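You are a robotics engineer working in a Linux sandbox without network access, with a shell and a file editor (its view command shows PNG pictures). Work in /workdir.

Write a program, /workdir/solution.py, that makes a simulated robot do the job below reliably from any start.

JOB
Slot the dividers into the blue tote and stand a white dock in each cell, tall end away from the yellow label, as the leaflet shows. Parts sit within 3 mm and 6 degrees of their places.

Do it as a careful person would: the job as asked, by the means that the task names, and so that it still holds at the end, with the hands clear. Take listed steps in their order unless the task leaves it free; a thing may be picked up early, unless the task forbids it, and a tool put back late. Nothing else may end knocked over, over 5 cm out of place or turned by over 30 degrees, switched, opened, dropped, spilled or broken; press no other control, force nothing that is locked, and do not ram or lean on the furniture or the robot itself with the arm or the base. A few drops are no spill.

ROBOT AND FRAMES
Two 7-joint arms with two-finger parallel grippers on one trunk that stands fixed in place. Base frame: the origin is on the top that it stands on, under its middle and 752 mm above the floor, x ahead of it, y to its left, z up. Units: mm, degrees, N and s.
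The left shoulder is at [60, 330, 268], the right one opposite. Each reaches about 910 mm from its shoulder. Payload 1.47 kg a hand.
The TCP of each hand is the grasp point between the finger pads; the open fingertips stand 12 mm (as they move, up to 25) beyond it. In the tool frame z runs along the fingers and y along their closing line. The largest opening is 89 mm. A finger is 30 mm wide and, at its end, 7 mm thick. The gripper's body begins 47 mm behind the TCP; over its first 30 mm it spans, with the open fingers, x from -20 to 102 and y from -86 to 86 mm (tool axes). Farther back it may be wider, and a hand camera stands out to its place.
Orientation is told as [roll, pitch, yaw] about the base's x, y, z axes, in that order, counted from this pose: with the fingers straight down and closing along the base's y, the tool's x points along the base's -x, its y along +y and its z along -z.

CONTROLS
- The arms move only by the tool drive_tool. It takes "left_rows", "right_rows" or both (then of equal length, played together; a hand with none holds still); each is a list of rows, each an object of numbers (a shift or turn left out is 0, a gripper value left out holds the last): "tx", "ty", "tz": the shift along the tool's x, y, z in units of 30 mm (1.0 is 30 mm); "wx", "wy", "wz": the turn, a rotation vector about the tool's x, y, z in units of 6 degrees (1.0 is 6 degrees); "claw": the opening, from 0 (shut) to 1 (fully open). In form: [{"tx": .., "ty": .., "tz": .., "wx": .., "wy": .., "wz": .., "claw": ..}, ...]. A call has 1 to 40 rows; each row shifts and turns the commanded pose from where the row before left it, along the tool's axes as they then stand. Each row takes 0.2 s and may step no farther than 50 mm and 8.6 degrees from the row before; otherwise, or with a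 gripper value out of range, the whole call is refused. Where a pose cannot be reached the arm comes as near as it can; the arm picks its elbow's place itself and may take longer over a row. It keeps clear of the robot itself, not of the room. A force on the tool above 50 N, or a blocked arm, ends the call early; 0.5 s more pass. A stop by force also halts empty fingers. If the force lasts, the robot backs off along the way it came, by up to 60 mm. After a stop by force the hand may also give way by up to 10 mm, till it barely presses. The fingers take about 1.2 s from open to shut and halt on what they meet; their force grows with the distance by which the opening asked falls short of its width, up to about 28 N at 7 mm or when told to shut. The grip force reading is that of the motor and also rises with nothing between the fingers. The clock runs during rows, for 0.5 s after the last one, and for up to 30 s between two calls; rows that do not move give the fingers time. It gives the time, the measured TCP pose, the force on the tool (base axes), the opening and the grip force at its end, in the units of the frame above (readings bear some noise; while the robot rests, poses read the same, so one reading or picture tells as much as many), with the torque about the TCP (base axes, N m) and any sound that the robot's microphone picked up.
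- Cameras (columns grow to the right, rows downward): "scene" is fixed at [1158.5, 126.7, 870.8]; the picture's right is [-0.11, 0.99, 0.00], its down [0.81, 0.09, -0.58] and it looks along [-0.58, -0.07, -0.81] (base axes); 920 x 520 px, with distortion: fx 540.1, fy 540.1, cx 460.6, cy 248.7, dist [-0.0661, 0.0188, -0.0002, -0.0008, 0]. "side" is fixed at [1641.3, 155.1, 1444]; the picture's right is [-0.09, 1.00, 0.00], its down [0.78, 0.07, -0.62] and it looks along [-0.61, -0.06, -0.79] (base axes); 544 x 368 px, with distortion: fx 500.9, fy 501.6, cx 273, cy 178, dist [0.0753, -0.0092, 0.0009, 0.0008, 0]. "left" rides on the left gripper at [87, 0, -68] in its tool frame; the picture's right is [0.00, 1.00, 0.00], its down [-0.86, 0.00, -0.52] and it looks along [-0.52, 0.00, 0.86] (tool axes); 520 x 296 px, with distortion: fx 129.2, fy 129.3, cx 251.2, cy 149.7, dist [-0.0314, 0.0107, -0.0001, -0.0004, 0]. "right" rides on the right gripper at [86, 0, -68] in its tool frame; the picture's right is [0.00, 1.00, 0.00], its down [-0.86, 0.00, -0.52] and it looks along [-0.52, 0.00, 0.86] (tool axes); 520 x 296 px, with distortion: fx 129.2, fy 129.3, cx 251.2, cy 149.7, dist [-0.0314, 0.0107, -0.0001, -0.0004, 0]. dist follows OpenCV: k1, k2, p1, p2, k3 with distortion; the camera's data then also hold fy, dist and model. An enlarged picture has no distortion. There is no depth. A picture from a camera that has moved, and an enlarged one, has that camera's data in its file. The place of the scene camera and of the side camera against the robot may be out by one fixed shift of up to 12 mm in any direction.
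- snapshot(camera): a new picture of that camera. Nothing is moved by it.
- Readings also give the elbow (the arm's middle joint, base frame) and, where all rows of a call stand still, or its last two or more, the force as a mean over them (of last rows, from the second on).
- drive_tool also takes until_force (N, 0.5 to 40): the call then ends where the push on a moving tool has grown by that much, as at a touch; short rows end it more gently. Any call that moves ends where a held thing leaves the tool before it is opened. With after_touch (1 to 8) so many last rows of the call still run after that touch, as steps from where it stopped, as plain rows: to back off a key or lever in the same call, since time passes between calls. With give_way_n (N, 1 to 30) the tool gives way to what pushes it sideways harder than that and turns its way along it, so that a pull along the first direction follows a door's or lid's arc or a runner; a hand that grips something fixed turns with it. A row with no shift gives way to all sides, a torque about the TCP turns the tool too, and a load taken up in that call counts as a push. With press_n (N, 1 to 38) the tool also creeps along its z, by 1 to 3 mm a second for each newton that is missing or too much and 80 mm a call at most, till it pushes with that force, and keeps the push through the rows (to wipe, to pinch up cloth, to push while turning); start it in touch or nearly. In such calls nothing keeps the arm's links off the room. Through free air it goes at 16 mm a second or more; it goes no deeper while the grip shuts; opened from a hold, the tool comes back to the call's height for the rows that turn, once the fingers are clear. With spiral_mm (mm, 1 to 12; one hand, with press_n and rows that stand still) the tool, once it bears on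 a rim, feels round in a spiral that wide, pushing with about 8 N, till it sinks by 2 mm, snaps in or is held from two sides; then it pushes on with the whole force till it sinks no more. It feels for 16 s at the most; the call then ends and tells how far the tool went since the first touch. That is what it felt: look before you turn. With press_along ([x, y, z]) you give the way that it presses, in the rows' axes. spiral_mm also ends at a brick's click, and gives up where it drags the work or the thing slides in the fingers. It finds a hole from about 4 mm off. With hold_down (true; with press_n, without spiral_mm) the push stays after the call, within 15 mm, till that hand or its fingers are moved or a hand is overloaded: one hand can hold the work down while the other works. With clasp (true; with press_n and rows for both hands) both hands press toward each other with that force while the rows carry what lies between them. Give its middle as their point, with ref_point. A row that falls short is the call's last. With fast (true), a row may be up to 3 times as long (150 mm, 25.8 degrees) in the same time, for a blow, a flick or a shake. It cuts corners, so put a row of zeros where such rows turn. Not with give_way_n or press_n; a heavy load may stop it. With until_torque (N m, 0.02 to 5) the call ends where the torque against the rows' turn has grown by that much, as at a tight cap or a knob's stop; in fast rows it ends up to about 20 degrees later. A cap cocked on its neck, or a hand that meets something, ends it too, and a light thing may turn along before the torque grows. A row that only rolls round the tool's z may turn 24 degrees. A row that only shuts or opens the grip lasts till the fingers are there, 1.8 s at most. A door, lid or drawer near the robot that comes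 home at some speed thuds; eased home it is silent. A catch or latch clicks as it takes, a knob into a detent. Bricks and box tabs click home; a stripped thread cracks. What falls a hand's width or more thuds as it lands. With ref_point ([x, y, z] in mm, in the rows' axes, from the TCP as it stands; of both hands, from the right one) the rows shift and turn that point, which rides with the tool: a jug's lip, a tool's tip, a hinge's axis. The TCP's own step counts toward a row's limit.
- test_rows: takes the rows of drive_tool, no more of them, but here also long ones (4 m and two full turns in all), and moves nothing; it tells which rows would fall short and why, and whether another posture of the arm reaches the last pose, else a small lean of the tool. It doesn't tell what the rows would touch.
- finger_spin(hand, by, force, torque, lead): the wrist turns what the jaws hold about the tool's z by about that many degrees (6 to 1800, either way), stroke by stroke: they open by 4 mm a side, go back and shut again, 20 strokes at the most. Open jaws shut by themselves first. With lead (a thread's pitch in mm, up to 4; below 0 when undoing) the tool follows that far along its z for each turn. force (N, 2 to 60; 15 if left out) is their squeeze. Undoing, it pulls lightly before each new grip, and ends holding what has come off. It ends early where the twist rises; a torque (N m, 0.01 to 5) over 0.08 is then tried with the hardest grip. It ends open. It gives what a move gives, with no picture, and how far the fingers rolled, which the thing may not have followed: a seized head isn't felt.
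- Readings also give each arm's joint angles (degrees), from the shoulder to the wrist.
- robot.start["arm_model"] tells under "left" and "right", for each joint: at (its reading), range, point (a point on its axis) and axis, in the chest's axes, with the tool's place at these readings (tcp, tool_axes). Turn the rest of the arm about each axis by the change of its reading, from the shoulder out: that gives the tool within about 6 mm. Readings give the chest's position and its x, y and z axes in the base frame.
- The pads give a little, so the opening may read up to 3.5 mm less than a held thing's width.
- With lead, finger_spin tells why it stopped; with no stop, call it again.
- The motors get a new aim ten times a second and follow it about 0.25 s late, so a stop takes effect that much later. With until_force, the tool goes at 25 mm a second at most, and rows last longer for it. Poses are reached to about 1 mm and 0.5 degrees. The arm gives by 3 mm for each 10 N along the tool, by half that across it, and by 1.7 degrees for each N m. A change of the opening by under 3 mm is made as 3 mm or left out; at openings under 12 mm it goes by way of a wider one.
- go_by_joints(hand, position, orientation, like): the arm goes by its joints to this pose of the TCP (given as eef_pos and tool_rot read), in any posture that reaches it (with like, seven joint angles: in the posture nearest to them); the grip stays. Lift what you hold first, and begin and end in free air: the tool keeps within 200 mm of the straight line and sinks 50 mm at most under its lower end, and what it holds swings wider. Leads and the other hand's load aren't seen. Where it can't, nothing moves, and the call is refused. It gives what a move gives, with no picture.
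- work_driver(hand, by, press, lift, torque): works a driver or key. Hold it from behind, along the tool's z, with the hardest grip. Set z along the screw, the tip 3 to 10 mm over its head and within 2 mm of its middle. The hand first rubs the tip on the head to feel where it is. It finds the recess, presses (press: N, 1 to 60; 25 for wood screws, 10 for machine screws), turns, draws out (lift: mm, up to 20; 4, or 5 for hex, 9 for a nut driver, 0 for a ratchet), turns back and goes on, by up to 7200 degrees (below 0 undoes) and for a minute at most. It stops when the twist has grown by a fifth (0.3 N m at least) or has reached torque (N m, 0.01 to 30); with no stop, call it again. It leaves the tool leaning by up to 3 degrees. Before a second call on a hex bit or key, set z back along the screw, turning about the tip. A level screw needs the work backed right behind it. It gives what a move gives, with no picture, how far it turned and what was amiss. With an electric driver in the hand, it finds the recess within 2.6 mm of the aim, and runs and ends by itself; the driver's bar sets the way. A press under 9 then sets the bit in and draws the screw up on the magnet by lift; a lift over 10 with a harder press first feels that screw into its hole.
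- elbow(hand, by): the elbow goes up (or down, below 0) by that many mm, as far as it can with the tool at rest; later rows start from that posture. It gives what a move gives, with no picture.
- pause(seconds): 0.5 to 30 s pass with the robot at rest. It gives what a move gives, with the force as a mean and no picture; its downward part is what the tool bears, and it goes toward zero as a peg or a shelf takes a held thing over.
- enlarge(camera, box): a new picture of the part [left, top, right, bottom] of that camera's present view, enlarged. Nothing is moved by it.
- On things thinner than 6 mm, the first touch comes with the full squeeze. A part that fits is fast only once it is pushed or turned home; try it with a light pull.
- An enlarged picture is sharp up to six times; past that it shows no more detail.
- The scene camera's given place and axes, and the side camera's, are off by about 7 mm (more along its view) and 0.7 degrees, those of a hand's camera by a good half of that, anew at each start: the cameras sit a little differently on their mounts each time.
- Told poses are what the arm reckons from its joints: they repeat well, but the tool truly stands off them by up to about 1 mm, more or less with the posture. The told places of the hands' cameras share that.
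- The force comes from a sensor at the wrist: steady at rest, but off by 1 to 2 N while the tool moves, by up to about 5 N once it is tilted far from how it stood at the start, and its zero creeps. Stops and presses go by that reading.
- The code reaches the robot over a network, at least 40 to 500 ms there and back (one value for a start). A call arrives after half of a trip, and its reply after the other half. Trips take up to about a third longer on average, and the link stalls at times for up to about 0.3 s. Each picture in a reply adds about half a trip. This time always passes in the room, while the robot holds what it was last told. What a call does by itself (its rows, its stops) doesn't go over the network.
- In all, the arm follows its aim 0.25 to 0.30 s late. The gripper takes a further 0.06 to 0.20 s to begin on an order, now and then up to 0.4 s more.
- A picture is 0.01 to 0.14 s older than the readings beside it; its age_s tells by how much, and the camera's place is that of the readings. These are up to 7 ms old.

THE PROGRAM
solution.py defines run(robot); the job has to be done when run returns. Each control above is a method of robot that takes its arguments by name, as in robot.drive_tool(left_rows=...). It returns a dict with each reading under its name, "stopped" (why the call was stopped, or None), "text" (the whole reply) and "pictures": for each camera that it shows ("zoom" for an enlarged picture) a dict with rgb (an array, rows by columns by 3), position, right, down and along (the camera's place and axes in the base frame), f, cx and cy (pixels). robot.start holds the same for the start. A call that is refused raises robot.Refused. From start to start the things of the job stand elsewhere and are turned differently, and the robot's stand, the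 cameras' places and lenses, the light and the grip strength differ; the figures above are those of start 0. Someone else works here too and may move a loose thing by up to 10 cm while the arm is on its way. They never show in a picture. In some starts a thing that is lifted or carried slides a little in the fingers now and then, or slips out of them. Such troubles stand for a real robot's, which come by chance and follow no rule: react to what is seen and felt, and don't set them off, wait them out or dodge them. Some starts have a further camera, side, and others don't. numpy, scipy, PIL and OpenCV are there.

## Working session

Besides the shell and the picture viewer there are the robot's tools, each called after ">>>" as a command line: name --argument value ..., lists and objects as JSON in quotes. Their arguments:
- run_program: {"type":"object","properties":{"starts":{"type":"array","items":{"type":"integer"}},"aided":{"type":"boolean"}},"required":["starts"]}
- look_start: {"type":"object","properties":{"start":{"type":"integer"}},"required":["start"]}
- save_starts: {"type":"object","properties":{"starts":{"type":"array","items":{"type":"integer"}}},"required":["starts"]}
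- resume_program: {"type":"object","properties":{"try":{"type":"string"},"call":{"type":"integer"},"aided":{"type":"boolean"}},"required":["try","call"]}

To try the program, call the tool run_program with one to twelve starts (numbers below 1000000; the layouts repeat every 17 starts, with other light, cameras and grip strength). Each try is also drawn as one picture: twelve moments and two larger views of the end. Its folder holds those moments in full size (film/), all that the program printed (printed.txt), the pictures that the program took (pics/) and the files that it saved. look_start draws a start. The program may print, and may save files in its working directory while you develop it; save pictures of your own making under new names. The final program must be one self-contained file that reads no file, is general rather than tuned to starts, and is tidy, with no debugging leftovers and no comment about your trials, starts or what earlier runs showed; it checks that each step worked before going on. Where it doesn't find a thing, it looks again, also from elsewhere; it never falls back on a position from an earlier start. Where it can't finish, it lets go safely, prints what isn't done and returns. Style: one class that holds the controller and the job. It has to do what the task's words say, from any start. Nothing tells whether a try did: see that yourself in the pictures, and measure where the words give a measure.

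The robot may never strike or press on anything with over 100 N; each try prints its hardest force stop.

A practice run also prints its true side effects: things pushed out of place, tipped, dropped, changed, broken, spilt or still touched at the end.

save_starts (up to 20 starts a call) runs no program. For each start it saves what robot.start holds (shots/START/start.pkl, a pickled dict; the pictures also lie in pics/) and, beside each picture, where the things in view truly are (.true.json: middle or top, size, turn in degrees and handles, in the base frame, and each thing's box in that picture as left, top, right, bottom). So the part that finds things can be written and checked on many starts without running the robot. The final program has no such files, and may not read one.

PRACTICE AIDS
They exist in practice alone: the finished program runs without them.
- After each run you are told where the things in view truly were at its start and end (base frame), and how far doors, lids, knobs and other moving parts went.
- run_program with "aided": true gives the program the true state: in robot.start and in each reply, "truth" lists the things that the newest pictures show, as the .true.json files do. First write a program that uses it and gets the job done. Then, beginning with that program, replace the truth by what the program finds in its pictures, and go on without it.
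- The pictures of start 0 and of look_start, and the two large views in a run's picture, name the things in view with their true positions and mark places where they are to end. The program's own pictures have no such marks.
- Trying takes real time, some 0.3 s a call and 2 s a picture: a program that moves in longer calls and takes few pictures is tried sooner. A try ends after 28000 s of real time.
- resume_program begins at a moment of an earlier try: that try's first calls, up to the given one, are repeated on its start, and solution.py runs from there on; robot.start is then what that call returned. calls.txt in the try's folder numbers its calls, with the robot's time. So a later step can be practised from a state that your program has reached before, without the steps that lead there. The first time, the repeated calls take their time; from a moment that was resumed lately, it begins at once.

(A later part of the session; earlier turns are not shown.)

```bash
cd /workdir && ls && wc -l src/*.py dev.py && cat src/a_geom.py
```

```text
base0.py
build.sh
cal0.py
cal3.npy
cal8.pkl
core.py
dev.py
docks.pkl
dv.py
e1.py
e2.py
e3.py
e4.py
ed.py
ev.py
kin0.py
layouts.pkl
lg.py
lib0.py
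lm.py
m1.py
m2.py
m3.py
mont.py
pics
runs
shots
sim.py
simall.sh
solution.py
src
start0
t1.py
t10.py
t11.py
t12.py
t13.py
t14.py
t15.py
t16.py
t17.py
t18.py
t19.py
t2.py
t20.py
t21.py
t22.py
t23.py
t24.py
t25.py
t26.py
t27.py
t28.py
t29.py
t3.py
t30.py
t31.py
t32.py
t33.py
t34.py
t4.py
t5.py
t6.py
t7.py
t8.py
t9.py
t9b.py
t9c.py
tt.py
v
vis0.py
x1.py
x2.py
x3.py
  211 src/a_geom.py
  223 src/b_vision.py
   93 src/c_arm.py
   53 src/d_grasps.py
  342 src/e_job.py
  368 src/f_job.py
   86 dev.py
 1376 total
"""Fills the blue tote with its dividers and docks, in the order of the leaflet.

Lengths are in mm and angles in degrees; a pose is a 4 x 4 matrix. The tote's frame has its origin on the
mat under the tote's middle, y pointing away from the yellow label and z up.
"""
from contextlib import suppress
from itertools import chain, combinations, groupby, product
from types import SimpleNamespace

import cv2
import numpy as np
from scipy.ndimage import gaussian_filter1d, map_coordinates
from scipy.spatial.distance import cdist
from scipy.spatial.transform import Rotation

X, Y, Z = np.eye(3)


# ---------------------------------------------------------------- poses

def unit(vectors):
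    return vectors / (np.linalg.norm(vectors, axis=-1, keepdims=True) + 1e-12)


def shift(offset):
    pose = np.eye(4)
    pose[:3, 3] = offset
    return pose


def turn(axis, degrees):
    pose = np.eye(4)
    pose[:3, :3] = cv2.Rodrigues(axis * np.radians(degrees))[0]
    return pose


def motion(steps):
    """The pose, or poses, for steps of [x, y, z, rotation vector]."""
    steps = np.asarray(steps, float)
    poses = np.tile(np.eye(4), steps.shape[:-1] + (1, 1))
    poses[..., :3, :3] = Rotation.from_rotvec(steps[..., 3:], degrees=True).as_matrix()
    poses[..., :3, 3] = steps[..., :3]
    return poses


def inverse(pose):
    return np.linalg.inv(pose)


def step_between(pose, other):
    """The step, in the axes of pose, that leads to other."""
    relative = inverse(pose) @ other
    return np.r_[relative[:3, 3], Rotation.from_matrix(relative[:3, :3]).as_rotvec(degrees=True)]


def apart(pose, other):
    """The distance and the angle between two poses."""
    step = step_between(pose, other)
    return np.linalg.norm(step[:3]), np.linalg.norm(step[3:])


def placed(poses, points):
    return points @ np.swapaxes(poses[..., :3, :3], -1, -2) + poses[..., None, :3, 3]


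def upward(direction):
    """The least turn that makes a direction point up."""
    axis = np.cross(direction, Z)
    return turn(unit(axis) if axis.any() else X, np.degrees(np.arccos(np.clip(direction[2], -1, 1))))


# ---------------------------------------------------------------- shapes

def box(x, y, z):
    return np.array(list(product(x, y, z)), float)


def face_planes(corners):
    """The planes [normal, offset] of a solid whose eight corners are ordered as box orders them."""
    planes = []
    for axis, side in product(range(3), range(2)):
        face = corners.reshape(2, 2, 2, 3).take(side, axis).reshape(4, 3)
        normal = unit(np.cross(face[3] - face[0], face[2] - face[1]))
        normal *= np.sign(normal @ (face.mean(0) - corners.mean(0)))
        planes.append(np.r_[normal, -normal @ face.mean(0)])
    return np.array(planes)


def edge(start, end, spacing, normal, outward, other_normal=0 * Z, other_outward=0 * Z):
    """Samples of an edge: point, direction and, for both its faces, the normal and the way off that face."""
    start, end = np.array(start, float), np.array(end, float)
    points = np.linspace(start, end, max(2, round(np.linalg.norm(end - start) / spacing) + 1))
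    return [[point, unit(end - start), normal, outward, other_normal, other_outward] for point in points]


def solid_edges(corners, spacing, trim):
    """Samples of the twelve edges of a solid, kept trim away from its rounded corners."""
    normals, samples = face_planes(corners)[:, :3], []
    for (first, second), i, j in product(combinations(range(3), 2), range(2), range(2)):
        start, end = corners.reshape(2, 2, 2, 3).take(j, second).take(i, first)
        inset = unit(end - start) * min(trim, 0.4 * np.linalg.norm(end - start))
        a, b = normals[2 * first + i], normals[2 * second + j]
        samples += edge(start + inset, end - inset, spacing, a, unit(b - a * (a @ b)), b, unit(a - b * (a @ b)))
    return samples


def shape(name, colour, corners, edges):
    return SimpleNamespace(name=name, colour=colour, corners=corners, planes=face_planes(corners),
                           edges=np.array(edges))


def dock_shape():
    """A tapered block about its middle, with a pocket in its sloping top at the tall end, +y."""
    corners = np.array([[side * x, y, z] for side in (-1, 1) for x, y, z in
                        ((22, -33, -23.5), (15.7, -29.8, 13.3), (22, 33, -23.5), (15.7, 29.7, 23))])
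    rounded = np.clip(corners, (-21.8, -32.4, -22.5), (21.8, 32.4, 23))
    edges = [sample for sample in solid_edges(rounded, 4, 5) if abs(sample[1][2]) < 0.5]
    for x, y, z in corners[1::2]:
        side, end = np.sign(x) * X, np.sign(y) * Y
        edges += edge(20.3 * side + 31.5 * end - 18 * Z, [x, y, z - 3] - side - end, 8,
                      side + 0.15 * Z, end, end + 0.1 * Z, side)
    edges += edge((-5.9, 5.5, 18.3), (-5.9, 20, 21), 1.3, Z, X) + edge((10, 5.5, 18.3), (10, 20, 21), 1.3, Z, -X)
    edges += edge((-3.5, 2.5, 17.8), (7.5, 2.5, 17.8), 1.3, Z, Y) + edge((-3.5, 23, 21.6), (7.5, 23, 21.6), 1.3, Z, -Y)
    return shape("dock", "white", corners, edges)


def divider_shape(name, length, notches, notch_side):
    """A strip about its middle, x along it and z toward the edge that ends on top."""
    corners = box((-length / 2, length / 2), (-1.2, 1.2), (-17, 17))
    edges = solid_edges(corners, 5, 3)
    for x, side, face in product(notches, (-1, 1), (-1, 1)):
        foot = (x + 1.8 * side) * X + 1.2 * face * Y
        edges += edge(foot + 2 * notch_side * Z, foot + 14 * notch_side * Z, 3, face * Y, -side * X)
    return shape(name, "tan", corners, edges)


def tote_shape():
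    """The tote, known by its rim and its foot."""
    edges = []
    for out, along, half in ((X, Y, 105.1), (-X, Y, 105.1), (Y, X, 112.3), (-Y, X, 112.3)):
        edges += edge(half * out + RIM * Z - 94 * along, half * out + RIM * Z + 94 * along, 6, Z, out)
        edges += edge(half * out - 80 * along, half * out + 80 * along, 6, out - 0.15 * Z, out - Z)
    return shape("tote", "blue", box((-105.1, 105.1), (-112.3, 112.3), (0, RIM)), edges)


def station_shape():
    """The tote together with the outline of its mat, which is less blue than the table."""
    edges = np.array([sample for sample in solid_edges(MAT, 8, 10) if abs(sample[1][2]) < 0.5])
    edges[:, [3, 5]] *= -1
    return shape("station", "blue", MAT, np.vstack([TOTE.edges, edges]))


def leaflet_shape():
    """The leaning board about the middle of its foot."""
    corners = placed(LEAFLET_LEAN, box((-209, 209), (0, 3), (3.5, 306.5)))
    return shape("leaflet", "white", corners, solid_edges(corners, 12, 5))


def fingers_shape():
    """The wide open fingers in the tool's frame, by the edges that the hand's camera sees."""
    edges = []
    for side in (-1, 1):
        edges += edge((-10, 44.45 * side, 11), (10, 44.45 * side, 11), 2, -side * Y, Z)
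        edges += edge((-14.4, 44.45 * side, 5), (-14.4, 44.45 * side, -24), 2, -side * Y, -X)
        edges += edge((14, 47.5 * side, 12.1), (14, 50 * side, 12.1), 0.5, X, Z)
        edges += edge((15, 52.2 * side, 7), (15, 52.2 * side, -1), 1, X, side * Y)
    return shape("fingers", "black", box((-15, 15), (-52, 52), (-30, 12)), edges)


NO_SOLIDS, NO_BALLS = np.zeros((0, 6, 4)), np.zeros((0, 4))
RIM, FLOOR, TABLE = 39.4, 4.0, -9.0
COLUMN, ROW = 51.4, 73.4
MAT = box((-359, 359), (-141.5, 157.2), (TABLE, 0))
LEAFLET_LEAN = turn(X, -29.7)
DOCK, TOTE, LEAFLET, FINGERS = dock_shape(), tote_shape(), leaflet_shape(), fingers_shape()
STATION = station_shape()
LONG = divider_shape("long divider", 216.6, (-ROW / 2, ROW / 2), 1)
CROSS = divider_shape("cross divider", 202.0, (-COLUMN, 0, COLUMN), -1)
KINDS = (LONG, CROSS, DOCK)
LEAFLET_STAND = box((-150, 150), (90, 200), (0, 150))
SHELF = box((-2000, -585), (-2000, -285), (-800, 2000))
LEVELS = [box((-2000, 2000), (-2000, 2000), (-60, TABLE)), MAT, box((-105, 105), (-112, 112), (TABLE, FLOOR))]
GROUND = LEVELS + [box((x + end - 9, x + end + 9), (y - 7, y + 7), (0, 11)) for end in (-78, 78)
                   for x, y in ((-240, 64), (-240, 102), (-240, 140), (240, 64), (240, 102))]
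GROUND += [box((101.6 * side, 105.1 * side), (-112.3, 112.3), (0, RIM)) for side in (-1, 1)]
GROUND += [box((-105.1, 105.1), (108.9 * side, 112.3 * side), (0, RIM)) for side in (-1, 1)]
PLACES = [(LONG, shift([column * COLUMN, 0, FLOOR + 17]) @ turn(Z, 90)) for column in (1, 0, -1)]
PLACES += [(CROSS, shift([0, row * ROW, FLOOR + 17])) for row in (0.5, -0.5)]
PLACES += [(DOCK, shift([column * COLUMN, row * ROW, FLOOR + 23.5]))
           for row, column in product((1, 0, -1), (-1.5, -0.5, 0.5, 1.5))]
DOCK_SPOTS = np.array([shift([x, y, 23.5]) @ turn(Z, yaw) for x, y, yaw in
                       product((-320, -245, -170, 170, 245, 320), (-95, -50, -5), range(0, 360, 90))])
DIVIDER_SPOTS = np.array([shift([0, y, RIM + 1.2]) @ turn(Z, yaw) @ turn(X, roll)
                          for y, yaw, roll in product((-60, 0), (0, 180), (90, -90))])


def clearances(balls, solids):
    """The gap between each ball [x, y, z, radius] and each solid, given by its six planes."""
    heights = np.einsum("bi,spi->bsp", balls[:, :3], solids[..., :3]) + solids[..., 3]
    return np.linalg.norm(np.maximum(heights, 0), axis=2) + np.minimum(heights.max(2), 0) - balls[:, 3:]


def balls_at(points, radius):
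    return np.c_[points, np.full(len(points), radius)]


def has_room(dock_pose, solids):
    """Whether a dock could be there, give or take a few mm."""
    return clearances(balls_at(placed(dock_pose, 0.8 * DOCK.edges[:, 0]), 1), solids).min() > 0
```

```bash
cd /workdir && cat src/b_vision.py
```

```text
# ---------------------------------------------------------------- pictures

def make_view(picture, camera, mount, balls):
    """A picture with its lens, its told and its corrected pose, and the robot's balls at that moment."""
    told = shift(picture["position"])
    told[:3, :3] = Rotation.from_matrix(np.c_[picture["right"], picture["down"], picture["along"]]).as_matrix()
    return SimpleNamespace(
        camera=camera, rgb=np.asarray(picture["rgb"], np.float32), told=told, pose=told @ motion(mount),
        focal=np.array([picture["f"], picture.get("fy", picture["f"])]), dist=picture.get("dist"),
        centre=np.array([picture["cx"], picture["cy"]]) - 0.5, balls=balls, cache={})


def project(view, points):
    local = (points - view.pose[:3, 3]) @ view.pose[:3, :3]
    flat = np.clip(local[..., :2] / np.maximum(local[..., 2:], 1e-3), -5, 5)
    if view.dist is not None:
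        k1, k2, p1, p2, k3 = view.dist
        square = (flat ** 2).sum(-1, keepdims=True)
        gain = 1 + square * (k1 + square * (k2 + square * k3)) + 2 * (flat @ [p2, p1])[..., None]
        flat = flat * gain + square * [p2, p1]
    return flat * view.focal + view.centre


def sample(image, pixels):
    """The image's values at an array of pixels with two leading axes; zero outside it."""
    return cv2.remap(image, pixels.astype(np.float32), None, cv2.INTER_LINEAR)


def channel(view, colour):
    """An image in which things of that colour are bright."""
    if colour not in view.cache:
        red, green, blue = np.moveaxis(view.rgb, 2, 0)
        view.cache[colour] = {
            "white": lambda: view.rgb.mean(2) - 0.6 * np.abs(cv2.GaussianBlur(red - blue, (0, 0), 0.7)),
            "blue": lambda: 0.5 * (blue - red),
            "tan": lambda: 1.5 * np.maximum(red - blue, -10),
            "yellow": lambda: 200 * (green - blue - 2 * np.abs(red - green)) / (green + blue + 20),
            "black": lambda: -blue}[colour]()
    return view.cache[colour]


def redness(colours):
    return (colours[..., 0] - colours[..., 1]) / (colours.sum(-1) + 20)


def falls(image, blur):
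    """For each pixel the way in which the image falls; its length nears 1 on a clear edge."""
    smooth = cv2.GaussianBlur(image, (0, 0), blur)
    slope = -np.dstack(np.gradient(smooth)[::-1]) * np.hypot(blur, 1)
    return slope / (np.linalg.norm(slope, axis=2, keepdims=True) + 4)


def in_sight(view, points, solids):
    """Which points lie in the picture, with neither the robot nor one of the solids in front of them."""
    eye, pixels = view.pose[:3, 3], project(view, points)
    seen = ((pixels > 3) & (pixels < np.array(view.rgb.shape[1::-1]) - 4)).all(1)
    depths, rays = np.linalg.norm(points - eye, axis=1), unit(points - eye)
    balls = view.balls[np.linalg.norm(view.balls[:, :3] - eye, axis=1) > view.balls[:, 3] + 12]
    along = rays @ (balls[:, :3] - eye).T
    across = ((balls[:, :3] - eye) ** 2).sum(1) - along ** 2
    seen &= ~((across < balls[:, 3] ** 2) & (along > 0) & (along < depths[:, None])).any(1)
    if len(solids):
        rates = np.einsum("ri,spi->rsp", rays, solids[..., :3]) + 1e-9
        crossings = -(solids[..., :3] @ eye + solids[..., 3]) / rates
        enter, leave = np.where(rates < 0, crossings, 0).max(2), np.where(rates > 0, crossings, 1e9).min(2)
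        seen &= ~((enter < leave) & (enter < depths[:, None] - 4)).any(1)
    return seen


def facing(kind, pose, eye):
    """The edge samples that show from the eye: points, directions and the ways toward their darker side."""
    points, tangents, normal, outward, other_normal, other_outward = np.moveaxis(kind.edges, 1, 0)
    to_eye = (eye - pose[:3, 3]) @ pose[:3, :3] - points
    first, second = (normal * to_eye).sum(1) > 0, (other_normal * to_eye).sum(1) > 0
    lighter = (normal - other_normal) @ pose[2, :3]
    outward = np.where((first & (~second | (lighter > 0)))[:, None], outward, other_outward)
    shown = (first ^ second) | (first & second & (np.abs(lighter) > 0.5) & (kind.colour == "white"))
    return np.array([points, points + tangents, points + outward])[:, shown]


def crossing(pixels, ahead, beyond):
    """Unit steps across the edges that run from pixels to ahead, toward beyond."""
    across = unit(ahead - pixels) @ [[0, 1], [-1, 0]]
    return across * np.sign(((beyond - pixels) * across).sum(1))[:, None]


def outline(kind, pose, view, solids):
    """The shape's edge samples that are in sight, with the ways in which the picture falls across them."""
    samples = facing(kind, pose, view.pose[:3, 3])
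    samples = samples[:, in_sight(view, placed(pose, samples[0]), solids)]
    pixels = project(view, placed(pose, samples))
    scale = view.focal[0] / np.linalg.norm(pose[:3, 3] - view.pose[:3, 3])
    return SimpleNamespace(view=view, points=samples[0], pixels=pixels[0], across=crossing(*pixels), scale=scale)


def outlines(kind, pose, views, solids):
    return [line for line in (outline(kind, pose, view, solids) for view in views) if len(line.points) > 3]


def agreement(kind, poses, lines, blur):
    """How well the outlines lie on edges of the pictures (up to 1) for each pose, at a blur in mm."""
    total, count = np.zeros(len(poses)), 10
    for line in lines:
        key = kind.colour, 2 ** int(np.clip(np.round(np.log2(blur * line.scale)), 0, 3))
        if key not in line.view.cache:
            line.view.cache[key] = falls(channel(line.view, kind.colour), key[1]).astype(np.float32)
        found = sample(line.view.cache[key], project(line.view, placed(poses, line.points)))
        total += np.einsum("pei,ei->p", found, line.across)
        count += len(line.points)
    return total / count


def score(kind, pose, views, solids):
    return agreement(kind, pose[None], outlines(kind, pose, views, solids), 0.7)[0]


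def search(kind, pose, spread, views, solids, rounds=7, count=250):
    """Narrows a cloud of poses, spread so widely in the shape's own axes, down on the pictures' edges."""
    random = np.random.default_rng(0)
    mean, scatter = np.zeros(6), np.diag(np.square(spread) + 1e-6)
    for index in range(rounds):
        if index % 2 == 0:
            lines = outlines(kind, pose @ motion(mean), views, solids)
        steps = np.vstack([mean, random.multivariate_normal(mean, scatter, count)])
        blur = max(0.7, 0.5 * np.median(spread[:3]) * 0.65 ** index)
        best = steps[np.argsort(-agreement(kind, pose @ motion(steps), lines, blur))[:count // 16]]
        mean, scatter = best[:count // 40].mean(0), 0.8 * np.cov(best.T) + 0.15 * scatter
    return pose @ motion(mean)


def locate(kind, pose, spread, views, solids):
    """Like search, for a spread so wide that the edges half fit in several places."""
    poses = pose @ motion(np.random.default_rng(0).uniform(-2.5, 2.5, (12000, 6)) * spread)
    lines = outlines(kind, pose, views, solids)
    fits = np.hstack([agreement(kind, batch, lines, spread[0] / 5) for batch in np.split(poses, 24)])
    poses = [search(kind, guess, np.divide(spread, [4, 4, 2, 1, 1, 1]), views, solids, 9)
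             for guess in poses[np.argsort(-fits)[:12]]]
    return max(poses, key=lambda pose: score(kind, pose, views, solids))


def rummage(frame, views, solids):
    """The likeliest poses of a dock that may lie in any attitude on the solids round a frame."""
    random, ranked = np.random.default_rng(0), []
    for corner in box(range(-180, 180, 72), range(-180, 180, 72), (0,)):
        middles = placed(frame, corner + random.uniform(0, (72, 72, 90), (700, 3)))
        middles = middles[np.abs(clearances(balls_at(middles, 26), solids).min(1)) < 12]
        for swing in Rotation.random(400 * (len(middles) > 0), random_state=random).as_rotvec(degrees=True):
            poses = motion(np.c_[middles, np.tile(swing, (len(middles), 1))])
            fits = agreement(DOCK, poses, outlines(DOCK, poses.mean(0), views, NO_SOLIDS), 3)
            ranked.append((fits.max(), poses[fits.argmax()]))
    flips = [turn(Y, roll) @ turn(Z, yaw) for roll, yaw in product(range(0, 360, 90), (0, 180))]
    for count, variants in ((80, flips[:1]), (6, flips), (3, flips)):
        ranked = sorted(ranked, key=lambda entry: -entry[0])[:count]
        poses = [search(DOCK, pose @ flip, [4, 4, 4, 8, 8, 8], views, solids, 8) for _, pose in ranked for flip in variants]
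        ranked = [(score(DOCK, pose, views, solids) + 0.1 * has_room(pose, solids), pose) for pose in poses]
    return [pose for _, pose in sorted(ranked, key=lambda entry: -entry[0])[:6]]


def edge_pixels(kind, line, reach):
    """The outline's samples that have a clear edge within reach pixels, moved on to that edge."""
    offsets = np.arange(-reach - 2, reach + 2.1, 0.25)
    sideways = np.arange(-2, 3)[:, None] * (line.across @ [[0, 1], [-1, 0]])[:, None, None]
    grid = line.pixels[:, None, None] + offsets[:, None, None] * line.across[:, None, None] + sideways
    profiles = map_coordinates(channel(line.view, kind.colour), [grid[..., 1], grid[..., 0]], order=1, mode="nearest")
    slopes = -4 * gaussian_filter1d(profiles.mean(2), 2.5, axis=1, order=1)
    peaks = slopes[:, 8:-8].argmax(1) + 8
    before, top, after = (slopes[np.arange(len(peaks)), peaks + k] for k in (-1, 0, 1))
    clear = (top > 2.5) & (top > before) & (top > after)
    moves = offsets[peaks] + 0.125 * (before - after) / np.minimum(before - 2 * top + after, -1e-9)
    return SimpleNamespace(view=line.view, points=line.points[clear], across=line.across[clear], scale=line.scale,
                           pixels=(line.pixels + moves[:, None] * line.across)[clear])


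def misses(line, poses):
    """How far each sample is off its edge for each pose, in units of the edge's uncertainty."""
    gaps = project(line.view, placed(poses, line.points)) - line.pixels
    return (gaps * line.across).sum(-1) / max(1.0, 0.6 * line.scale)


def polish(kind, pose, spread, views, solids, prior=None):
    """Fits a pose that is nearly right to the edges; it is held to prior within spread."""
    prior = pose if prior is None else prior
    step, stiffness = step_between(prior, pose), np.maximum(spread, 0.01) ** -2.0
    for reach in (2.0, 1.0):
        lines = [edge_pixels(kind, line, max(1.5, reach * line.scale))
                 for line in outlines(kind, prior @ motion(step), views, solids)]
        for _ in range(4 if lines else 0):
            poses = prior @ motion(step + 0.01 * np.eye(7, 6, -1))
            errors = np.hstack([misses(line, poses) for line in lines])
            rates = (errors[1:] - errors[0]) / 0.01
            weighted = 0.2 * rates / (1 + errors[0] ** 2)
            step -= np.linalg.solve(weighted @ rates.T + np.diag(stiffness), weighted @ errors[0] + stiffness * step)
    return prior @ motion(step)


def match(kind, poses, view, half_size, count):
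    """Slides poses that share one place over the table in one view, and gives those that fit best."""
    pitch, eye, middle = 2.0, view.pose[:3, 3], poses[0][:2, 3]
    band = 8 * eye[2] / half_size
    heights = placed(poses, kind.corners)[..., 2]
    level = max(heights.max() - band / 2, heights.mean())
    xs, ys = (np.arange(-half_size, half_size, pitch) + centre for centre in middle)
    grid = np.dstack([*np.meshgrid(xs, ys), np.full((len(ys), len(xs)), level)])
    blur = max(0.3, 0.7 * view.focal[0] / np.linalg.norm(poses[0][:3, 3] - eye))
    flat = sample(cv2.GaussianBlur(channel(view, kind.colour), (0, 0), blur), project(view, grid))
    slopes = cv2.split(falls(flat, 1.0).astype(np.float32))
    best, best_index = np.zeros(flat.shape, np.float32), np.zeros(flat.shape, int)
    for index, pose in enumerate(poses):
        samples = placed(pose, facing(kind, pose, eye))
        rays = samples[:, np.abs(samples[0, :, 2] - level) < band] - eye
        cells = (eye[:2] + rays[..., :2] * (level - eye[2]) / rays[..., 2:] - middle) / pitch
        radius = int(np.abs(cells).max(initial=0)) + 1
        kernel = np.zeros((2 * radius + 1, 2 * radius + 1, 2), np.float32)
        columns, rows = np.round(cells[0].T).astype(int) + radius
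        np.add.at(kernel, (rows, columns), crossing(*cells) / (len(rows) + 10))
        fit = sum(cv2.filter2D(slope, -1, part) for slope, part in zip(slopes, cv2.split(kernel)))
        best_index[fit > best] = index
        best = np.maximum(best, fit)
    peaks = np.argwhere((best == cv2.dilate(best, np.ones((11, 11)))) & (best > 0.2))
    peaks = sorted(map(tuple, peaks), key=lambda peak: -best[peak])[:count]
    return [shift([xs[j] - middle[0], ys[i] - middle[1], 0]) @ poses[best_index[i, j]] for i, j in peaks]
```

```bash
cd /workdir && cat src/c_arm.py src/d_grasps.py
```

```text
# ---------------------------------------------------------------- the arms

FINGERS_DOWN = np.diag([-1.0, 1.0, -1.0, 1.0])
WIDEST = 88.9
SHOULDER_HOUSING = np.vstack([box((-40, 40), (55, 100), (-20, 35)), box((-40, 40), (-25, 15, 55, 100), (80, 120))])


def arm_model(start, hand):
    model, chest = start["arm_model"][hand], np.array(start["chest position"])
    tool = shift(chest + model["tcp"])
    tool[:3, :3] = Rotation.from_matrix(np.transpose(model["tool_axes"])).as_matrix()
    return SimpleNamespace(at=np.array(model["at"]), limits=np.array(model["range"]), points=chest + model["point"],
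                           axes=unit(np.array(model["axis"])), tool=tool, sign=1 if hand == "right" else -1)


def skeleton(arm, joints):
    """The tool's pose, and a point on each joint's axis with that axis."""
    moves = [np.eye(4)]
    for point, axis, angle in zip(arm.points, arm.axes, joints - arm.at):
        swing = turn(axis, angle)
        swing[:3, 3] = point - swing[:3, :3] @ point
        moves.append(moves[-1] @ swing)
    moves = np.array(moves[1:])
    return (moves[-1] @ arm.tool, np.einsum("jab,jb->ja", moves[:, :3, :3], arm.points) + moves[:, :3, 3],
            np.einsum("jab,jb->ja", moves[:, :3, :3], arm.axes))


def solve(arm, pose, joints, free=np.ones(7)):
    """The joint angles that reach a pose with the least motion of the free joints, or None."""
    for _ in range(40):
        tool, points, axes = skeleton(arm, joints)
        error = np.r_[(pose[:3, 3] - tool[:3, 3]) / 300, cv2.Rodrigues(pose[:3, :3] @ tool[:3, :3].T)[0].ravel()]
        if error @ error < 1e-7:
            inside = (joints > arm.limits[:, 0] + 2) & (joints < arm.limits[:, 1] - 2)
            return joints if inside.all() else None
        rates = np.vstack([np.cross(axes, tool[:3, 3] - points).T / 300, axes.T]) * free
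        change = rates.T @ np.linalg.solve(rates @ rates.T + 1e-4 * np.eye(6), error)
        joints = joints + np.degrees(change) * min(1, 0.3 / np.abs(change).max())
    return None


def posture(arm, pose, swivel=0):
    """Joint angles for a pose with the elbow up and the upper arm rolled by swivel, or None."""
    reach = pose[:3, 3] - 247 * pose[:3, 2] - arm.points[0]
    bearing = np.degrees(np.arctan2(reach[1], reach[0]))
    roll = np.degrees(np.arctan2(reach @ pose[:3, 1], reach @ pose[:3, 0]))
    guess = np.array([arm.sign * (bearing - swivel / 2), 20, arm.sign * swivel, 100, 0, 60, -arm.sign * roll])
    return solve(arm, pose, guess, np.array([1, 1, 0, 1, 1, 1, 1]))


def near_singular(postures):
    """Whether the wrist is nearly straight in one of some neighbouring postures, or a joint swings far between them."""
    return np.abs(postures)[:, 5].min() < 10 or np.ptp(postures, axis=0).max() > 40


def fingertip(opening):
    """How far the fingertips stand beyond the TCP."""
    return np.sqrt(55 ** 2 - (opening / 2 - 9) ** 2) - 30


def beads(start, end, radius, count):
    return balls_at(np.linspace(start, end, count), radius)


def hand_balls(opening):
    """The gripper and its camera as balls [x, y, z, radius] in the tool's frame."""
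    pad, tip = opening / 2, fingertip(opening)
    half = np.vstack([
        beads((-12, pad + 3.5, tip - 3), (12, pad + 3.5, tip - 3), 3.5, 5),
        beads((-12, pad + 3.5, tip - 10), (12, pad + 3.5, tip - 10), 3.5, 5),
        beads((-9, pad + 7, tip - 20), (9, pad + 7, tip - 20), 7, 3),
        beads((-9, pad + 8, tip - 32), (9, pad + 8, tip - 32), 8, 3),
        beads((0, pad + 15, tip - 48), (0, pad + 26, tip - 62), 15, 2),
        beads((0, pad + 26, tip - 62), (0, 35, -90), 16, 3),
        beads((87, 14, -80), (50, 14, -100), 22, 2)])
    return np.vstack([half, half * [1, -1, 1, 1], beads((0, 0, -100), (0, 0, -245), 50, 4), [[-35, 0, -95, 32]]])


def moved_balls(pose, balls):
    return np.c_[placed(pose, balls[:, :3]), balls[:, 3]]


def arm_balls(arm, joints, tool_balls):
    """The upper arm, and the rest of the arm with what is given in the tool's frame, as two sets of balls."""
    tool, (shoulder, _, upper, elbow, wrist, _, _), axes = skeleton(arm, joints)
    _, inward, along, elbow_in, forearm, wrist_in, _ = arm.sign * axes
    housing = shoulder + SHOULDER_HOUSING @ [np.cross(inward, along), inward, along]
    return (np.vstack([balls_at(housing, 33), beads(shoulder + 150 * along, upper - 20 * along, 52, 5)]),
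            np.vstack([beads(elbow, elbow - 75 * elbow_in, 60, 3), beads(wrist - 300 * forearm, wrist, 55, 8),
                       beads(wrist - 90 * forearm - 45 * wrist_in, wrist - 55 * wrist_in, 50, 3),
                       moved_balls(tool, tool_balls)]))


# ---------------------------------------------------------------- grasps

def grasp(cost, tips, along, closing, width, spare, draw=0):
    """A way to hold a thing, in its frame: where the fingertips are, how they point and how they close.

    The jaws come down on it opened by spare more than its width, and draw back by draw when nearly shut.
    """
    tool = shift(tips - fingertip(width) * along)
    tool[:3, :3] = np.c_[np.cross(closing, along), closing, along]
    return SimpleNamespace(cost=cost, start=tool, held=tool, width=width, opening=width + spare, draw=draw)


def seating_grasps(kind, pose):
    """The grasps with which a thing can be put into its place, leaving room for the fingers there."""
    grasps = []
    if kind is DOCK:
        for side, lean, spare, height in product((1, -1), (0, 15, -15, 30, -30), (24, 12), (10.5, 14)):
            tips = (2 * height - 19) * Y + (height + 15 * abs(np.sin(np.radians(lean)))) * Z
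            cost = abs(lean) / 4 - spare / 12 + 3 * (height - 10.5)
            grasps.append(grasp(cost, tips, -turn(X, lean)[:3, 2], side * X, 35, spare))
        return grasps
    offsets = (12, 62, -62) if kind is LONG else (COLUMN / 2, -COLUMN / 2, 1.5 * COLUMN, -1.5 * COLUMN)
    for side, (rank, offset) in product((1, -1), enumerate(offsets)):
        grasps += [grasp(10 * rank - spare / 10, Z - side * offset * X, -Z, side * Y, 2.4, spare) for spare in (20, 12)]
        if abs(pose[2, 1]) > 0.99:
            # Slanting jaws reach round a divider that lies flat, and it turns between them as they shut.
            scoop = grasp(10 * rank + 20, -12.5 * Z - side * offset * X, -Z, side * Y, 2.4, 38, 21)
            scoop.start = turn(X, -45 * np.sign(pose[2, 1])) @ scoop.held @ shift(4.5 * Z)
            grasps.append(scoop)
    return grasps


def leaflet_grasps():
    """The grasps on the leaflet's top edge."""
    _, back, up = LEAFLET_LEAN[:3, :3].T
    return [grasp(abs(offset) / 10, offset * X + 283 * up + 1.5 * back, -up, side * back, 3, 50)
            for offset, side in product((0, 50, -50, 100, -100), (1, -1))]


def moving_grasps(kind, pose):
    """Further grasps, which serve only to bring a thing to where it can be taken properly."""
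    if kind is not DOCK:
        return [grasp(abs(offset) / 15 - depth / 2 - spare / 8, offset * X + depth * face * Y, face * Y, side * Z, 34, spare)
                for face, side, offset, depth, spare in
                product((1, -1), (1, -1), (0, 25, -25, 50, -50, 75, -75), (9, 5, 2.2), (16, 7))]
    grasps = []
    for (closing, width), side, lean, depth in product(((X, 37), (Y, 61)), (1, -1), range(0, 360, 15), (4, -6, -12)):
        along = -turn(closing, lean)[:3, 2]
        cost = 12 * (1 + along @ pose[2, :3]) - depth / 2 + width / 12
        grasps.append(grasp(cost, 4 * pose[2, :3] + depth * along, along, side * closing, width, 26))
    return grasps
```

```bash
cd /workdir && cat src/e_job.py
```

```text
# ---------------------------------------------------------------- the controller and the job

HANDS = ("left", "right")
HOVER, DOCK_RELEASE, AMPLE_ROOM, MARGIN = 68, 5, 8, 14
SEEN, PLAIN, SURE = 0.35, 0.43, 0.6


def lowest(kind, pose):
    return placed(pose, kind.corners)[:, 2].min()


def solid(kind, pose):
    return kind.planes @ inverse(pose)


def twins(kind, pose):
    """The poses in which a thing looks just as it does in this one."""
    return [pose] if kind is DOCK else [pose, pose @ turn(Z, 180)]


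def lookalikes(kind, pose):
    """The poses that are easily taken for this one."""
    return [pose, pose @ turn(Z if kind is DOCK else X, 180)]


def attitudes(kind, fallen):
    """The ways in which a part may stand on the mat, or a fallen divider lie about."""
    if fallen:
        return np.array([shift(25 * Z) @ turn(Z, yaw) @ turn(X, roll)
                         for yaw, roll in product(range(0, 180, 2), range(0, 180, 20))])
    yaws = range(0, 360, 6) if kind is DOCK else range(0, 180, 2)
    return np.array([shift(-lowest(kind, np.eye(4)) * Z) @ turn(Z, yaw) for yaw in yaws])


def corner_gap(kind, pose, other):
    return np.linalg.norm(placed(pose, kind.corners) - placed(other, kind.corners), axis=1).max()


def settled(kind, pose):
    """A pose in the tote's frame, laid flat if it is about so on one level; or else None."""
    plane = kind.planes[np.argmin(kind.planes[:, :3] @ pose[2, :3])]
    flat = upward(-pose[:3, :3] @ plane[:3]) @ pose
    flat[:3, 3] = pose[:3, 3]
    feet = placed(flat, 0.9 * kind.corners[np.abs(kind.corners @ plane[:3] + plane[3]) < 1])[:, :2]
    levels = {max(top[-1, 2] for top in LEVELS if (top[0, :2] < foot).all() and (foot < top[-1, :2]).all())
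              for foot in feet}
    flat[2, 3] = max(levels) - plane[3]
    return flat if len(levels) == 1 and corner_gap(kind, flat, pose) < 6 else None


def level_spread(pose, reach, angle):
    """The spread, in a thing's own axes, of its shifts and turns on a level."""
    up = np.abs(pose[2, :3])
    return np.r_[0.1 + reach * (1 - up), 0.05 + angle * up ** 2]


def fills(thing, place):
    """Whether a thing sits in a place. A divider's ends hide in the slots, so it is seen less well lengthwise."""
    limits = [2.6, 2.6, 6, 6, 6, 4.5] if place.kind is DOCK else [8, 2.4, 4, 8, 2, 1.2]
    return thing.kind is place.kind and any(
        np.linalg.norm((step_between(place.pose, pose) / limits).reshape(2, 3), axis=1).max() < 1
        for pose in twins(thing.kind, thing.pose))


def release_opening(width):
    return max(width + 7, 14)


def slide_spread(grip):
    """How far a held thing may be off: little along the jaws' closing line, and more where it can slide."""
    closing = np.abs(grip[:3, 1])
    return np.r_[3 - 2 * closing, 0.7 + 1.3 * closing]


class TotePacker:
    """Sees, plans and moves. A step that fails raises RuntimeError, and the job goes on from a fresh look."""

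    def __init__(self, robot):
        self.robot = robot
        self.readings = dict(robot.start)
        self.arms = {hand: arm_model(robot.start, hand) for hand in HANDS}
        self.mounts = {camera: np.zeros(6) for camera in robot.start["pictures"]}
        self.lenses = {camera: make_view(picture, camera, np.zeros(6), NO_BALLS)
                       for camera, picture in robot.start["pictures"].items()}
        self.on_tool = {hand: inverse(self.tool(hand)) @ self.lenses[hand].told for hand in HANDS}
        self.fixed_cameras = [camera for camera in self.lenses if camera not in HANDS]
        self.trunk = np.vstack([beads(0 * Z, 900 * Z, 45, 19)] +
                               [beads(arm.points[0] - 260 * Z, arm.points[0], 58, 7)
                                for arm in self.arms.values()])
        self.goals = {hand: self.tool(hand) for hand in HANDS}
        self.calibrations, self.rests = dict.fromkeys(HANDS, 0.0), {}
        self.tote, self.leaflet, self.leaflet_home, self.ground = None, None, None, NO_SOLIDS
        self.places, self.things, self.failed_grips = [], [], []
        self.load = None

    # -------- readings and plain moves

    def call(self, control, **arguments):
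        reply = getattr(self.robot, control)(**arguments)
        self.readings.update(reply)
        return reply

    def tool(self, hand):
        pose = shift(self.readings[hand + "_eef_pos"])
        pose[:3, :3] = Rotation.from_euler("xyz", self.readings[hand + "_tool_rot"], degrees=True).as_matrix()
        return pose @ FINGERS_DOWN

    def aim(self, hand):
        """The commanded pose, from which rows count: the tool stands a little off it, unless it was stopped."""
        step = step_between(self.tool(hand), self.goals[hand])
        return self.tool(hand) @ motion(0.7 * step * (np.abs(step).max() < 1.5))

    def joints(self, hand):
        return np.array(self.readings[hand + "_joint angles"])

    def opening(self, hand):
        return float(np.clip(self.readings[hand + "_opening"], 0, WIDEST))

    def set_jaws(self, hand, opening):
        self.call("drive_tool", **{hand + "_rows": [{"claw": min(float(opening) / WIDEST, 1.0)}, {}]})

    def glide(self, hand, goal, pace=5, force=15):
        """Moves the tool in a straight line, by pace mm a row, and tells whether it met less than that force."""
        step = step_between(self.aim(hand), goal)
        self.goals[hand] = goal
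        count = int(min(39, max(np.linalg.norm(step[:3]) / pace, np.linalg.norm(step[3:]) / 6))) + 1
        rows = []
        for index in range(count):
            way = step[:3] @ motion(step * index / count)[:3, :3]
            rows.append(dict(zip(("tx", "ty", "tz", "wx", "wy", "wz"), (np.r_[way / 30, step[3:] / 6] / count).tolist())))
        return not self.call("drive_tool", until_force=force, **{hand + "_rows": rows})["stopped"]

    # -------- keeping clear

    def solids(self, *without):
        """All that stands on the table, but for the leaflet and the things named."""
        things = [thing for thing in self.things if not any(thing is other for other in without)]
        return np.vstack([self.ground] + [solid(thing.kind, thing.pose)[None] for thing in things])

    def body(self, postures):
        """The trunk, and the arms in the postures given for their hands, as balls."""
        arms = (arm_balls(self.arms[hand], joints, hand_balls(self.opening(hand))) for hand, joints in postures.items())
        return np.vstack([self.trunk, *chain(*arms)])

    def furniture(self):
        return np.array([solid(LEAFLET, self.leaflet), face_planes(placed(self.leaflet, LEAFLET_STAND)),
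                         face_planes(placed(self.tote, SHELF))])

    def scenery(self, *without):
        return np.vstack([self.solids(*without), self.furniture()])

    def room(self, hand, postures, tool_balls, solids, margin=6):
        """The least clearance over some postures; beyond margin, that from furniture and robot counts a third."""
        other, furniture, least = HANDS[hand == "left"], self.furniture(), AMPLE_ROOM
        rest = self.body({other: self.rests[other]})
        for joints in postures:
            upper, lower = arm_balls(self.arms[hand], joints, tool_balls)
            wide = min((cdist(lower[:, :3], rest[:, :3]) - lower[:, 3:] - rest[:, 3]).min(),
                       clearances(np.vstack([upper, lower]), furniture).min())
            least = min(least, (wide - margin) / 3, clearances(lower, solids).min(initial=least) + 2, joints[1] + 55)
        return least

    def can_glide(self, hand, goal):
        joints = solve(self.arms[hand], goal, self.joints(hand))
        return joints is not None and self.room(hand, [joints], hand_balls(self.opening(hand)), NO_SOLIDS) > -1

    def route(self, hand, goal):
        """Postures that lead to the goal, drawn up toward the rest posture as far as the way needs it."""
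        start, balls, solids = self.joints(hand), hand_balls(self.opening(hand)), self.solids()
        if self.load:
            thing = self.load.thing
            outer = balls_at(thing.kind.edges[::3, 0], 0)
            balls, solids = np.vstack([balls, moved_balls(inverse(self.load.grip), outer)]), self.solids(thing)
        at_ends, best = self.room(hand, [start, goal], balls, solids), None
        for shares in sorted(product((0, 0.08, 0.2, 0.5, 1), repeat=2), key=sum):
            stops = [start]
            for end, share in zip((start, goal, goal), shares + (0,)):
                stop = end + share * (self.rests[hand] - end) * [0, 1, 1, 1, 1, 1, 0]
                count = int(np.ceil(np.abs((stop - stops[-1]) * [1, 1, 1, 1, 1, 1, 0.3]).max() / 60))
                stops += list(np.linspace(stops[-1], stop, count + 1)[1:])
            room = self.room(hand, chain(*(np.linspace(a, b, 16) for a, b in zip(stops, stops[1:]))), balls, solids)
            if best is None or room > best.room + 0.3:
                best = SimpleNamespace(room=room, stops=stops[1:])
            if best.room > at_ends - 0.7:
                break
        if best.room < min(at_ends - 0.7, -1):
            raise RuntimeError(f"the {hand} arm has no free way")
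        return best.stops

    def travel(self, hand, goal):
        """Takes an arm through free air to a posture."""
        for joints in self.route(hand, goal):
            pose = skeleton(self.arms[hand], joints)[0]
            angles = Rotation.from_matrix((pose @ FINGERS_DOWN)[:3, :3]).as_euler("xyz", degrees=True)
            try:
                self.call("go_by_joints", hand=hand, position=pose[:3, 3].tolist(), orientation=angles.tolist(),
                          like=joints.tolist())
                self.goals[hand] = pose
            except self.robot.Refused:
                self.glide(hand, pose)
            self.check_load()
            if max(apart(self.tool(hand), pose)) > 6:
                raise RuntimeError(f"the {hand} arm fell short of its goal")

    def park(self, hand):
        if np.abs(self.joints(hand) - self.rests[hand]).max() > 15:
            self.travel(hand, self.rests[hand])

    def reach(self, hand, goal):
        """Takes an arm to a posture, once the other one is out of its way."""
        self.park(HANDS[hand == "left"])
        self.travel(hand, goal)

    # -------- seeing

    def view(self, camera, points=None):
        """A new picture; given points, it is enlarged as far as it still shows them."""
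        if points is None:
            picture = self.call("snapshot", camera=camera)["pictures"][camera]
        else:
            lens = self.lenses[camera]
            told = self.tool(camera) @ self.on_tool[camera] if camera in HANDS else lens.told
            lens.pose = told @ motion(self.mounts[camera])
            size = np.array(lens.rgb.shape[1::-1])
            pixels = np.clip(project(lens, points), 0, size)
            half = size / 2 * np.clip(((np.ptp(pixels, axis=0) + 24) / size).max(), 1 / 6, 0.9)
            middle = np.clip((pixels.min(0) + pixels.max(0)) / 2, half, size - half)
            part = np.r_[middle - half, middle + half].astype(int).tolist()
            picture = self.call("enlarge", camera=camera, box=part)["pictures"]["zoom"]
        return make_view(picture, camera, self.mounts[camera], self.body({hand: self.joints(hand) for hand in HANDS}))

    def anchor(self, view, kind, pose, spread):
        """Corrects a view's pose by a shape whose pose is known, and tells how plainly it shows that shape."""
        solids = self.solids()
        found = (locate if spread[0] > 2 else search)(kind, pose, 1.5 * np.array(spread), [view], solids)
        found = polish(kind, found, spread, [view], solids, pose)
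        plainness = score(kind, found, [view], solids)
        if plainness > SEEN:
            view.pose = pose @ inverse(found) @ view.pose
        return plainness

    def calibrate_hand(self, hand):
        """Finds from the open fingers how the hand's camera sits on its mount, unless that is well known."""
        if self.calibrations[hand] < 0.72:
            view = self.view(hand, placed(self.tool(hand), FINGERS.corners))
            plainness = self.anchor(view, FINGERS, self.tool(hand), [3, 3, 3, 0.25, 0.25, 0.25])
            if plainness > self.calibrations[hand]:
                self.calibrations[hand], self.mounts[hand] = plainness, step_between(view.told, view.pose)

    def calibrate_fixed(self, camera):
        """Finds from the tote and its mat how a fixed camera stands."""
        view = self.view(camera, placed(self.tote, MAT))
        self.anchor(view, STATION, self.tote, [14, 14, 14, 0.5, 0.5, 0.5])
        self.mounts[camera] = step_between(view.told, view.pose)

    def go_look(self, point, distance, heading):
        """Brings a hand's camera over a point, looking about that way, and gives that hand."""
        ways = sorted((3 * abs(lean) + abs(yaw) + back + np.linalg.norm(self.arms[hand].points[0] - point) / 2,
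                       hand, lean, yaw, back) for hand, lean, yaw, back in
                      product(HANDS, (0, 20, -20, 40, -40), range(-180, 180, 30), (0, 80)))
        best = None
        for cost, hand, lean, yaw, back in ways:
            if best and best.cost < cost:
                break
            aim = shift(point) @ turn(Z, heading + yaw) @ turn(Y, lean) @ FINGERS_DOWN
            joints = posture(self.arms[hand], aim @ shift([-10, 0, -distance - back]))
            room = 0 if joints is None else self.room(hand, [joints], hand_balls(WIDEST), self.solids(), MARGIN)
            cost += 3 * (AMPLE_ROOM - room) ** 2
            if room > 0 and (best is None or cost < best.cost):
                best = SimpleNamespace(cost=cost, hand=hand, joints=joints)
        if best is None:
            raise RuntimeError("no camera can be brought to where it is needed")
        self.reach(best.hand, best.joints)
        self.set_jaws(best.hand, WIDEST)
        self.calibrate_hand(best.hand)
        return best.hand

    def heading(self):
        return np.degrees(np.arctan2(self.tote[1, 0], self.tote[0, 0]))

    def find_tote(self, view):
        """Looks for the tote and its label in a wide view, and tells whether they show."""
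        turns = np.array([shift([500, 0, 4]) @ turn(Z, yaw) for yaw in range(0, 180, 3)])
        labels = np.vstack([box(range(-30, 31, 5), [-113], range(10, 31, 5)),
                            box(range(-30, 31, 5), range(-140, -119, 5), [0])])
        for pose in match(TOTE, turns, view, 600, 2):
            pose = search(TOTE, pose, [3, 3, 0, 0, 0, 1.5], [view], NO_SOLIDS)
            sides = np.array([pose @ turn(Z, yaw) for yaw in range(0, 360, 90)])
            yellow = np.sort(sample(channel(view, "yellow"), project(view, placed(sides, labels))))[:, -20:].mean(1)
            if yellow.max() > 20:
                self.tote = sides[yellow.argmax()]
                return True
        return False

    def measure_tote(self):
        """Measures the tote with a hand's camera from opposite sides, so that the camera's errors cancel."""
        views = []
        for heading in (-90, 90, -90):
            hand = self.go_look(self.tote[:3, 3], 150, self.heading() + heading)
            views = views[-1:] + [self.view(hand, placed(self.tote, 1.25 * TOTE.corners))]
            self.tote = locate(TOTE, self.tote, [20, 20, 7, 0, 0, 1], views, NO_SOLIDS)
        self.tote = polish(TOTE, self.tote, [3, 3, 3, 0, 0, 1], views, NO_SOLIDS)
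        if score(TOTE, self.tote, views, NO_SOLIDS) < SEEN:
            raise RuntimeError("the tote does not show from close by")

    def find_leaflet(self, views):
        """Finds the board behind the tote in the first view, and measures it in all of them."""
        steps = motion([[x, y, 0, 0, 0, yaw] for x, y, yaw in product(range(-30, 30, 6), range(-40, 41, 5), range(-12, 13))])
        poses = []
        for x in range(-240, 241, 60):
            middle = self.tote @ shift([x, 205, TABLE])
            fits = agreement(LEAFLET, middle @ steps, outlines(LEAFLET, middle, views[:1], NO_SOLIDS), 3)
            poses.append(search(LEAFLET, middle @ steps[fits.argmax()], [3, 3, 2, 0.3, 0.3, 0.7], views[:1], NO_SOLIDS))
        pose = max(poses, key=lambda pose: score(LEAFLET, pose, views[:1], NO_SOLIDS))
        if score(LEAFLET, pose, views[:1], NO_SOLIDS) < SEEN:
            raise RuntimeError("the leaflet was not found")
        pose = self.tote @ motion(step_between(self.tote, pose) * [1, 1, 0, 0, 0, 1]) @ shift(TABLE * Z)
        pose = search(LEAFLET, pose, [3, 3, 0, 0, 0, 0.7], views, NO_SOLIDS)
        self.leaflet = polish(LEAFLET, pose, [3, 3, 0, 0, 0, 1], views, NO_SOLIDS)

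    def find_workplace(self):
        """Finds the tote and the leaflet, clears the view and calibrates the cameras."""
        for hand in HANDS:
            self.glide(hand, shift(max(0, 340 - self.tool(hand)[2, 3]) * Z) @ self.tool(hand))
        view = next(filter(self.find_tote, map(self.view, self.fixed_cameras + list(HANDS))), None)
        if view is None:
            raise RuntimeError("the tote was not found")
        self.find_leaflet([view])
        for hand, arm in self.arms.items():
            x, y, _ = self.tote[:3, 3] - arm.points[0]
            toward = shift(arm.points[0]) @ turn(Z, np.degrees(np.arctan2(y, x)))
            self.rests[hand] = posture(arm, toward @ shift([230, 0, 250]) @ turn(Z, 90 * arm.sign) @ FINGERS_DOWN)
        self.measure_tote()
        for hand in HANDS:
            self.park(hand)
            self.calibrate_hand(hand)
        for camera in self.fixed_cameras:
            self.calibrate_fixed(camera)
        self.find_leaflet([self.view(camera) for camera in self.lenses])
        self.leaflet_home = self.leaflet
        self.ground = np.array([face_planes(corners) for corners in GROUND]) @ inverse(self.tote)
        self.places = [SimpleNamespace(kind=kind, pose=self.tote @ pose) for kind, pose in PLACES]
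```

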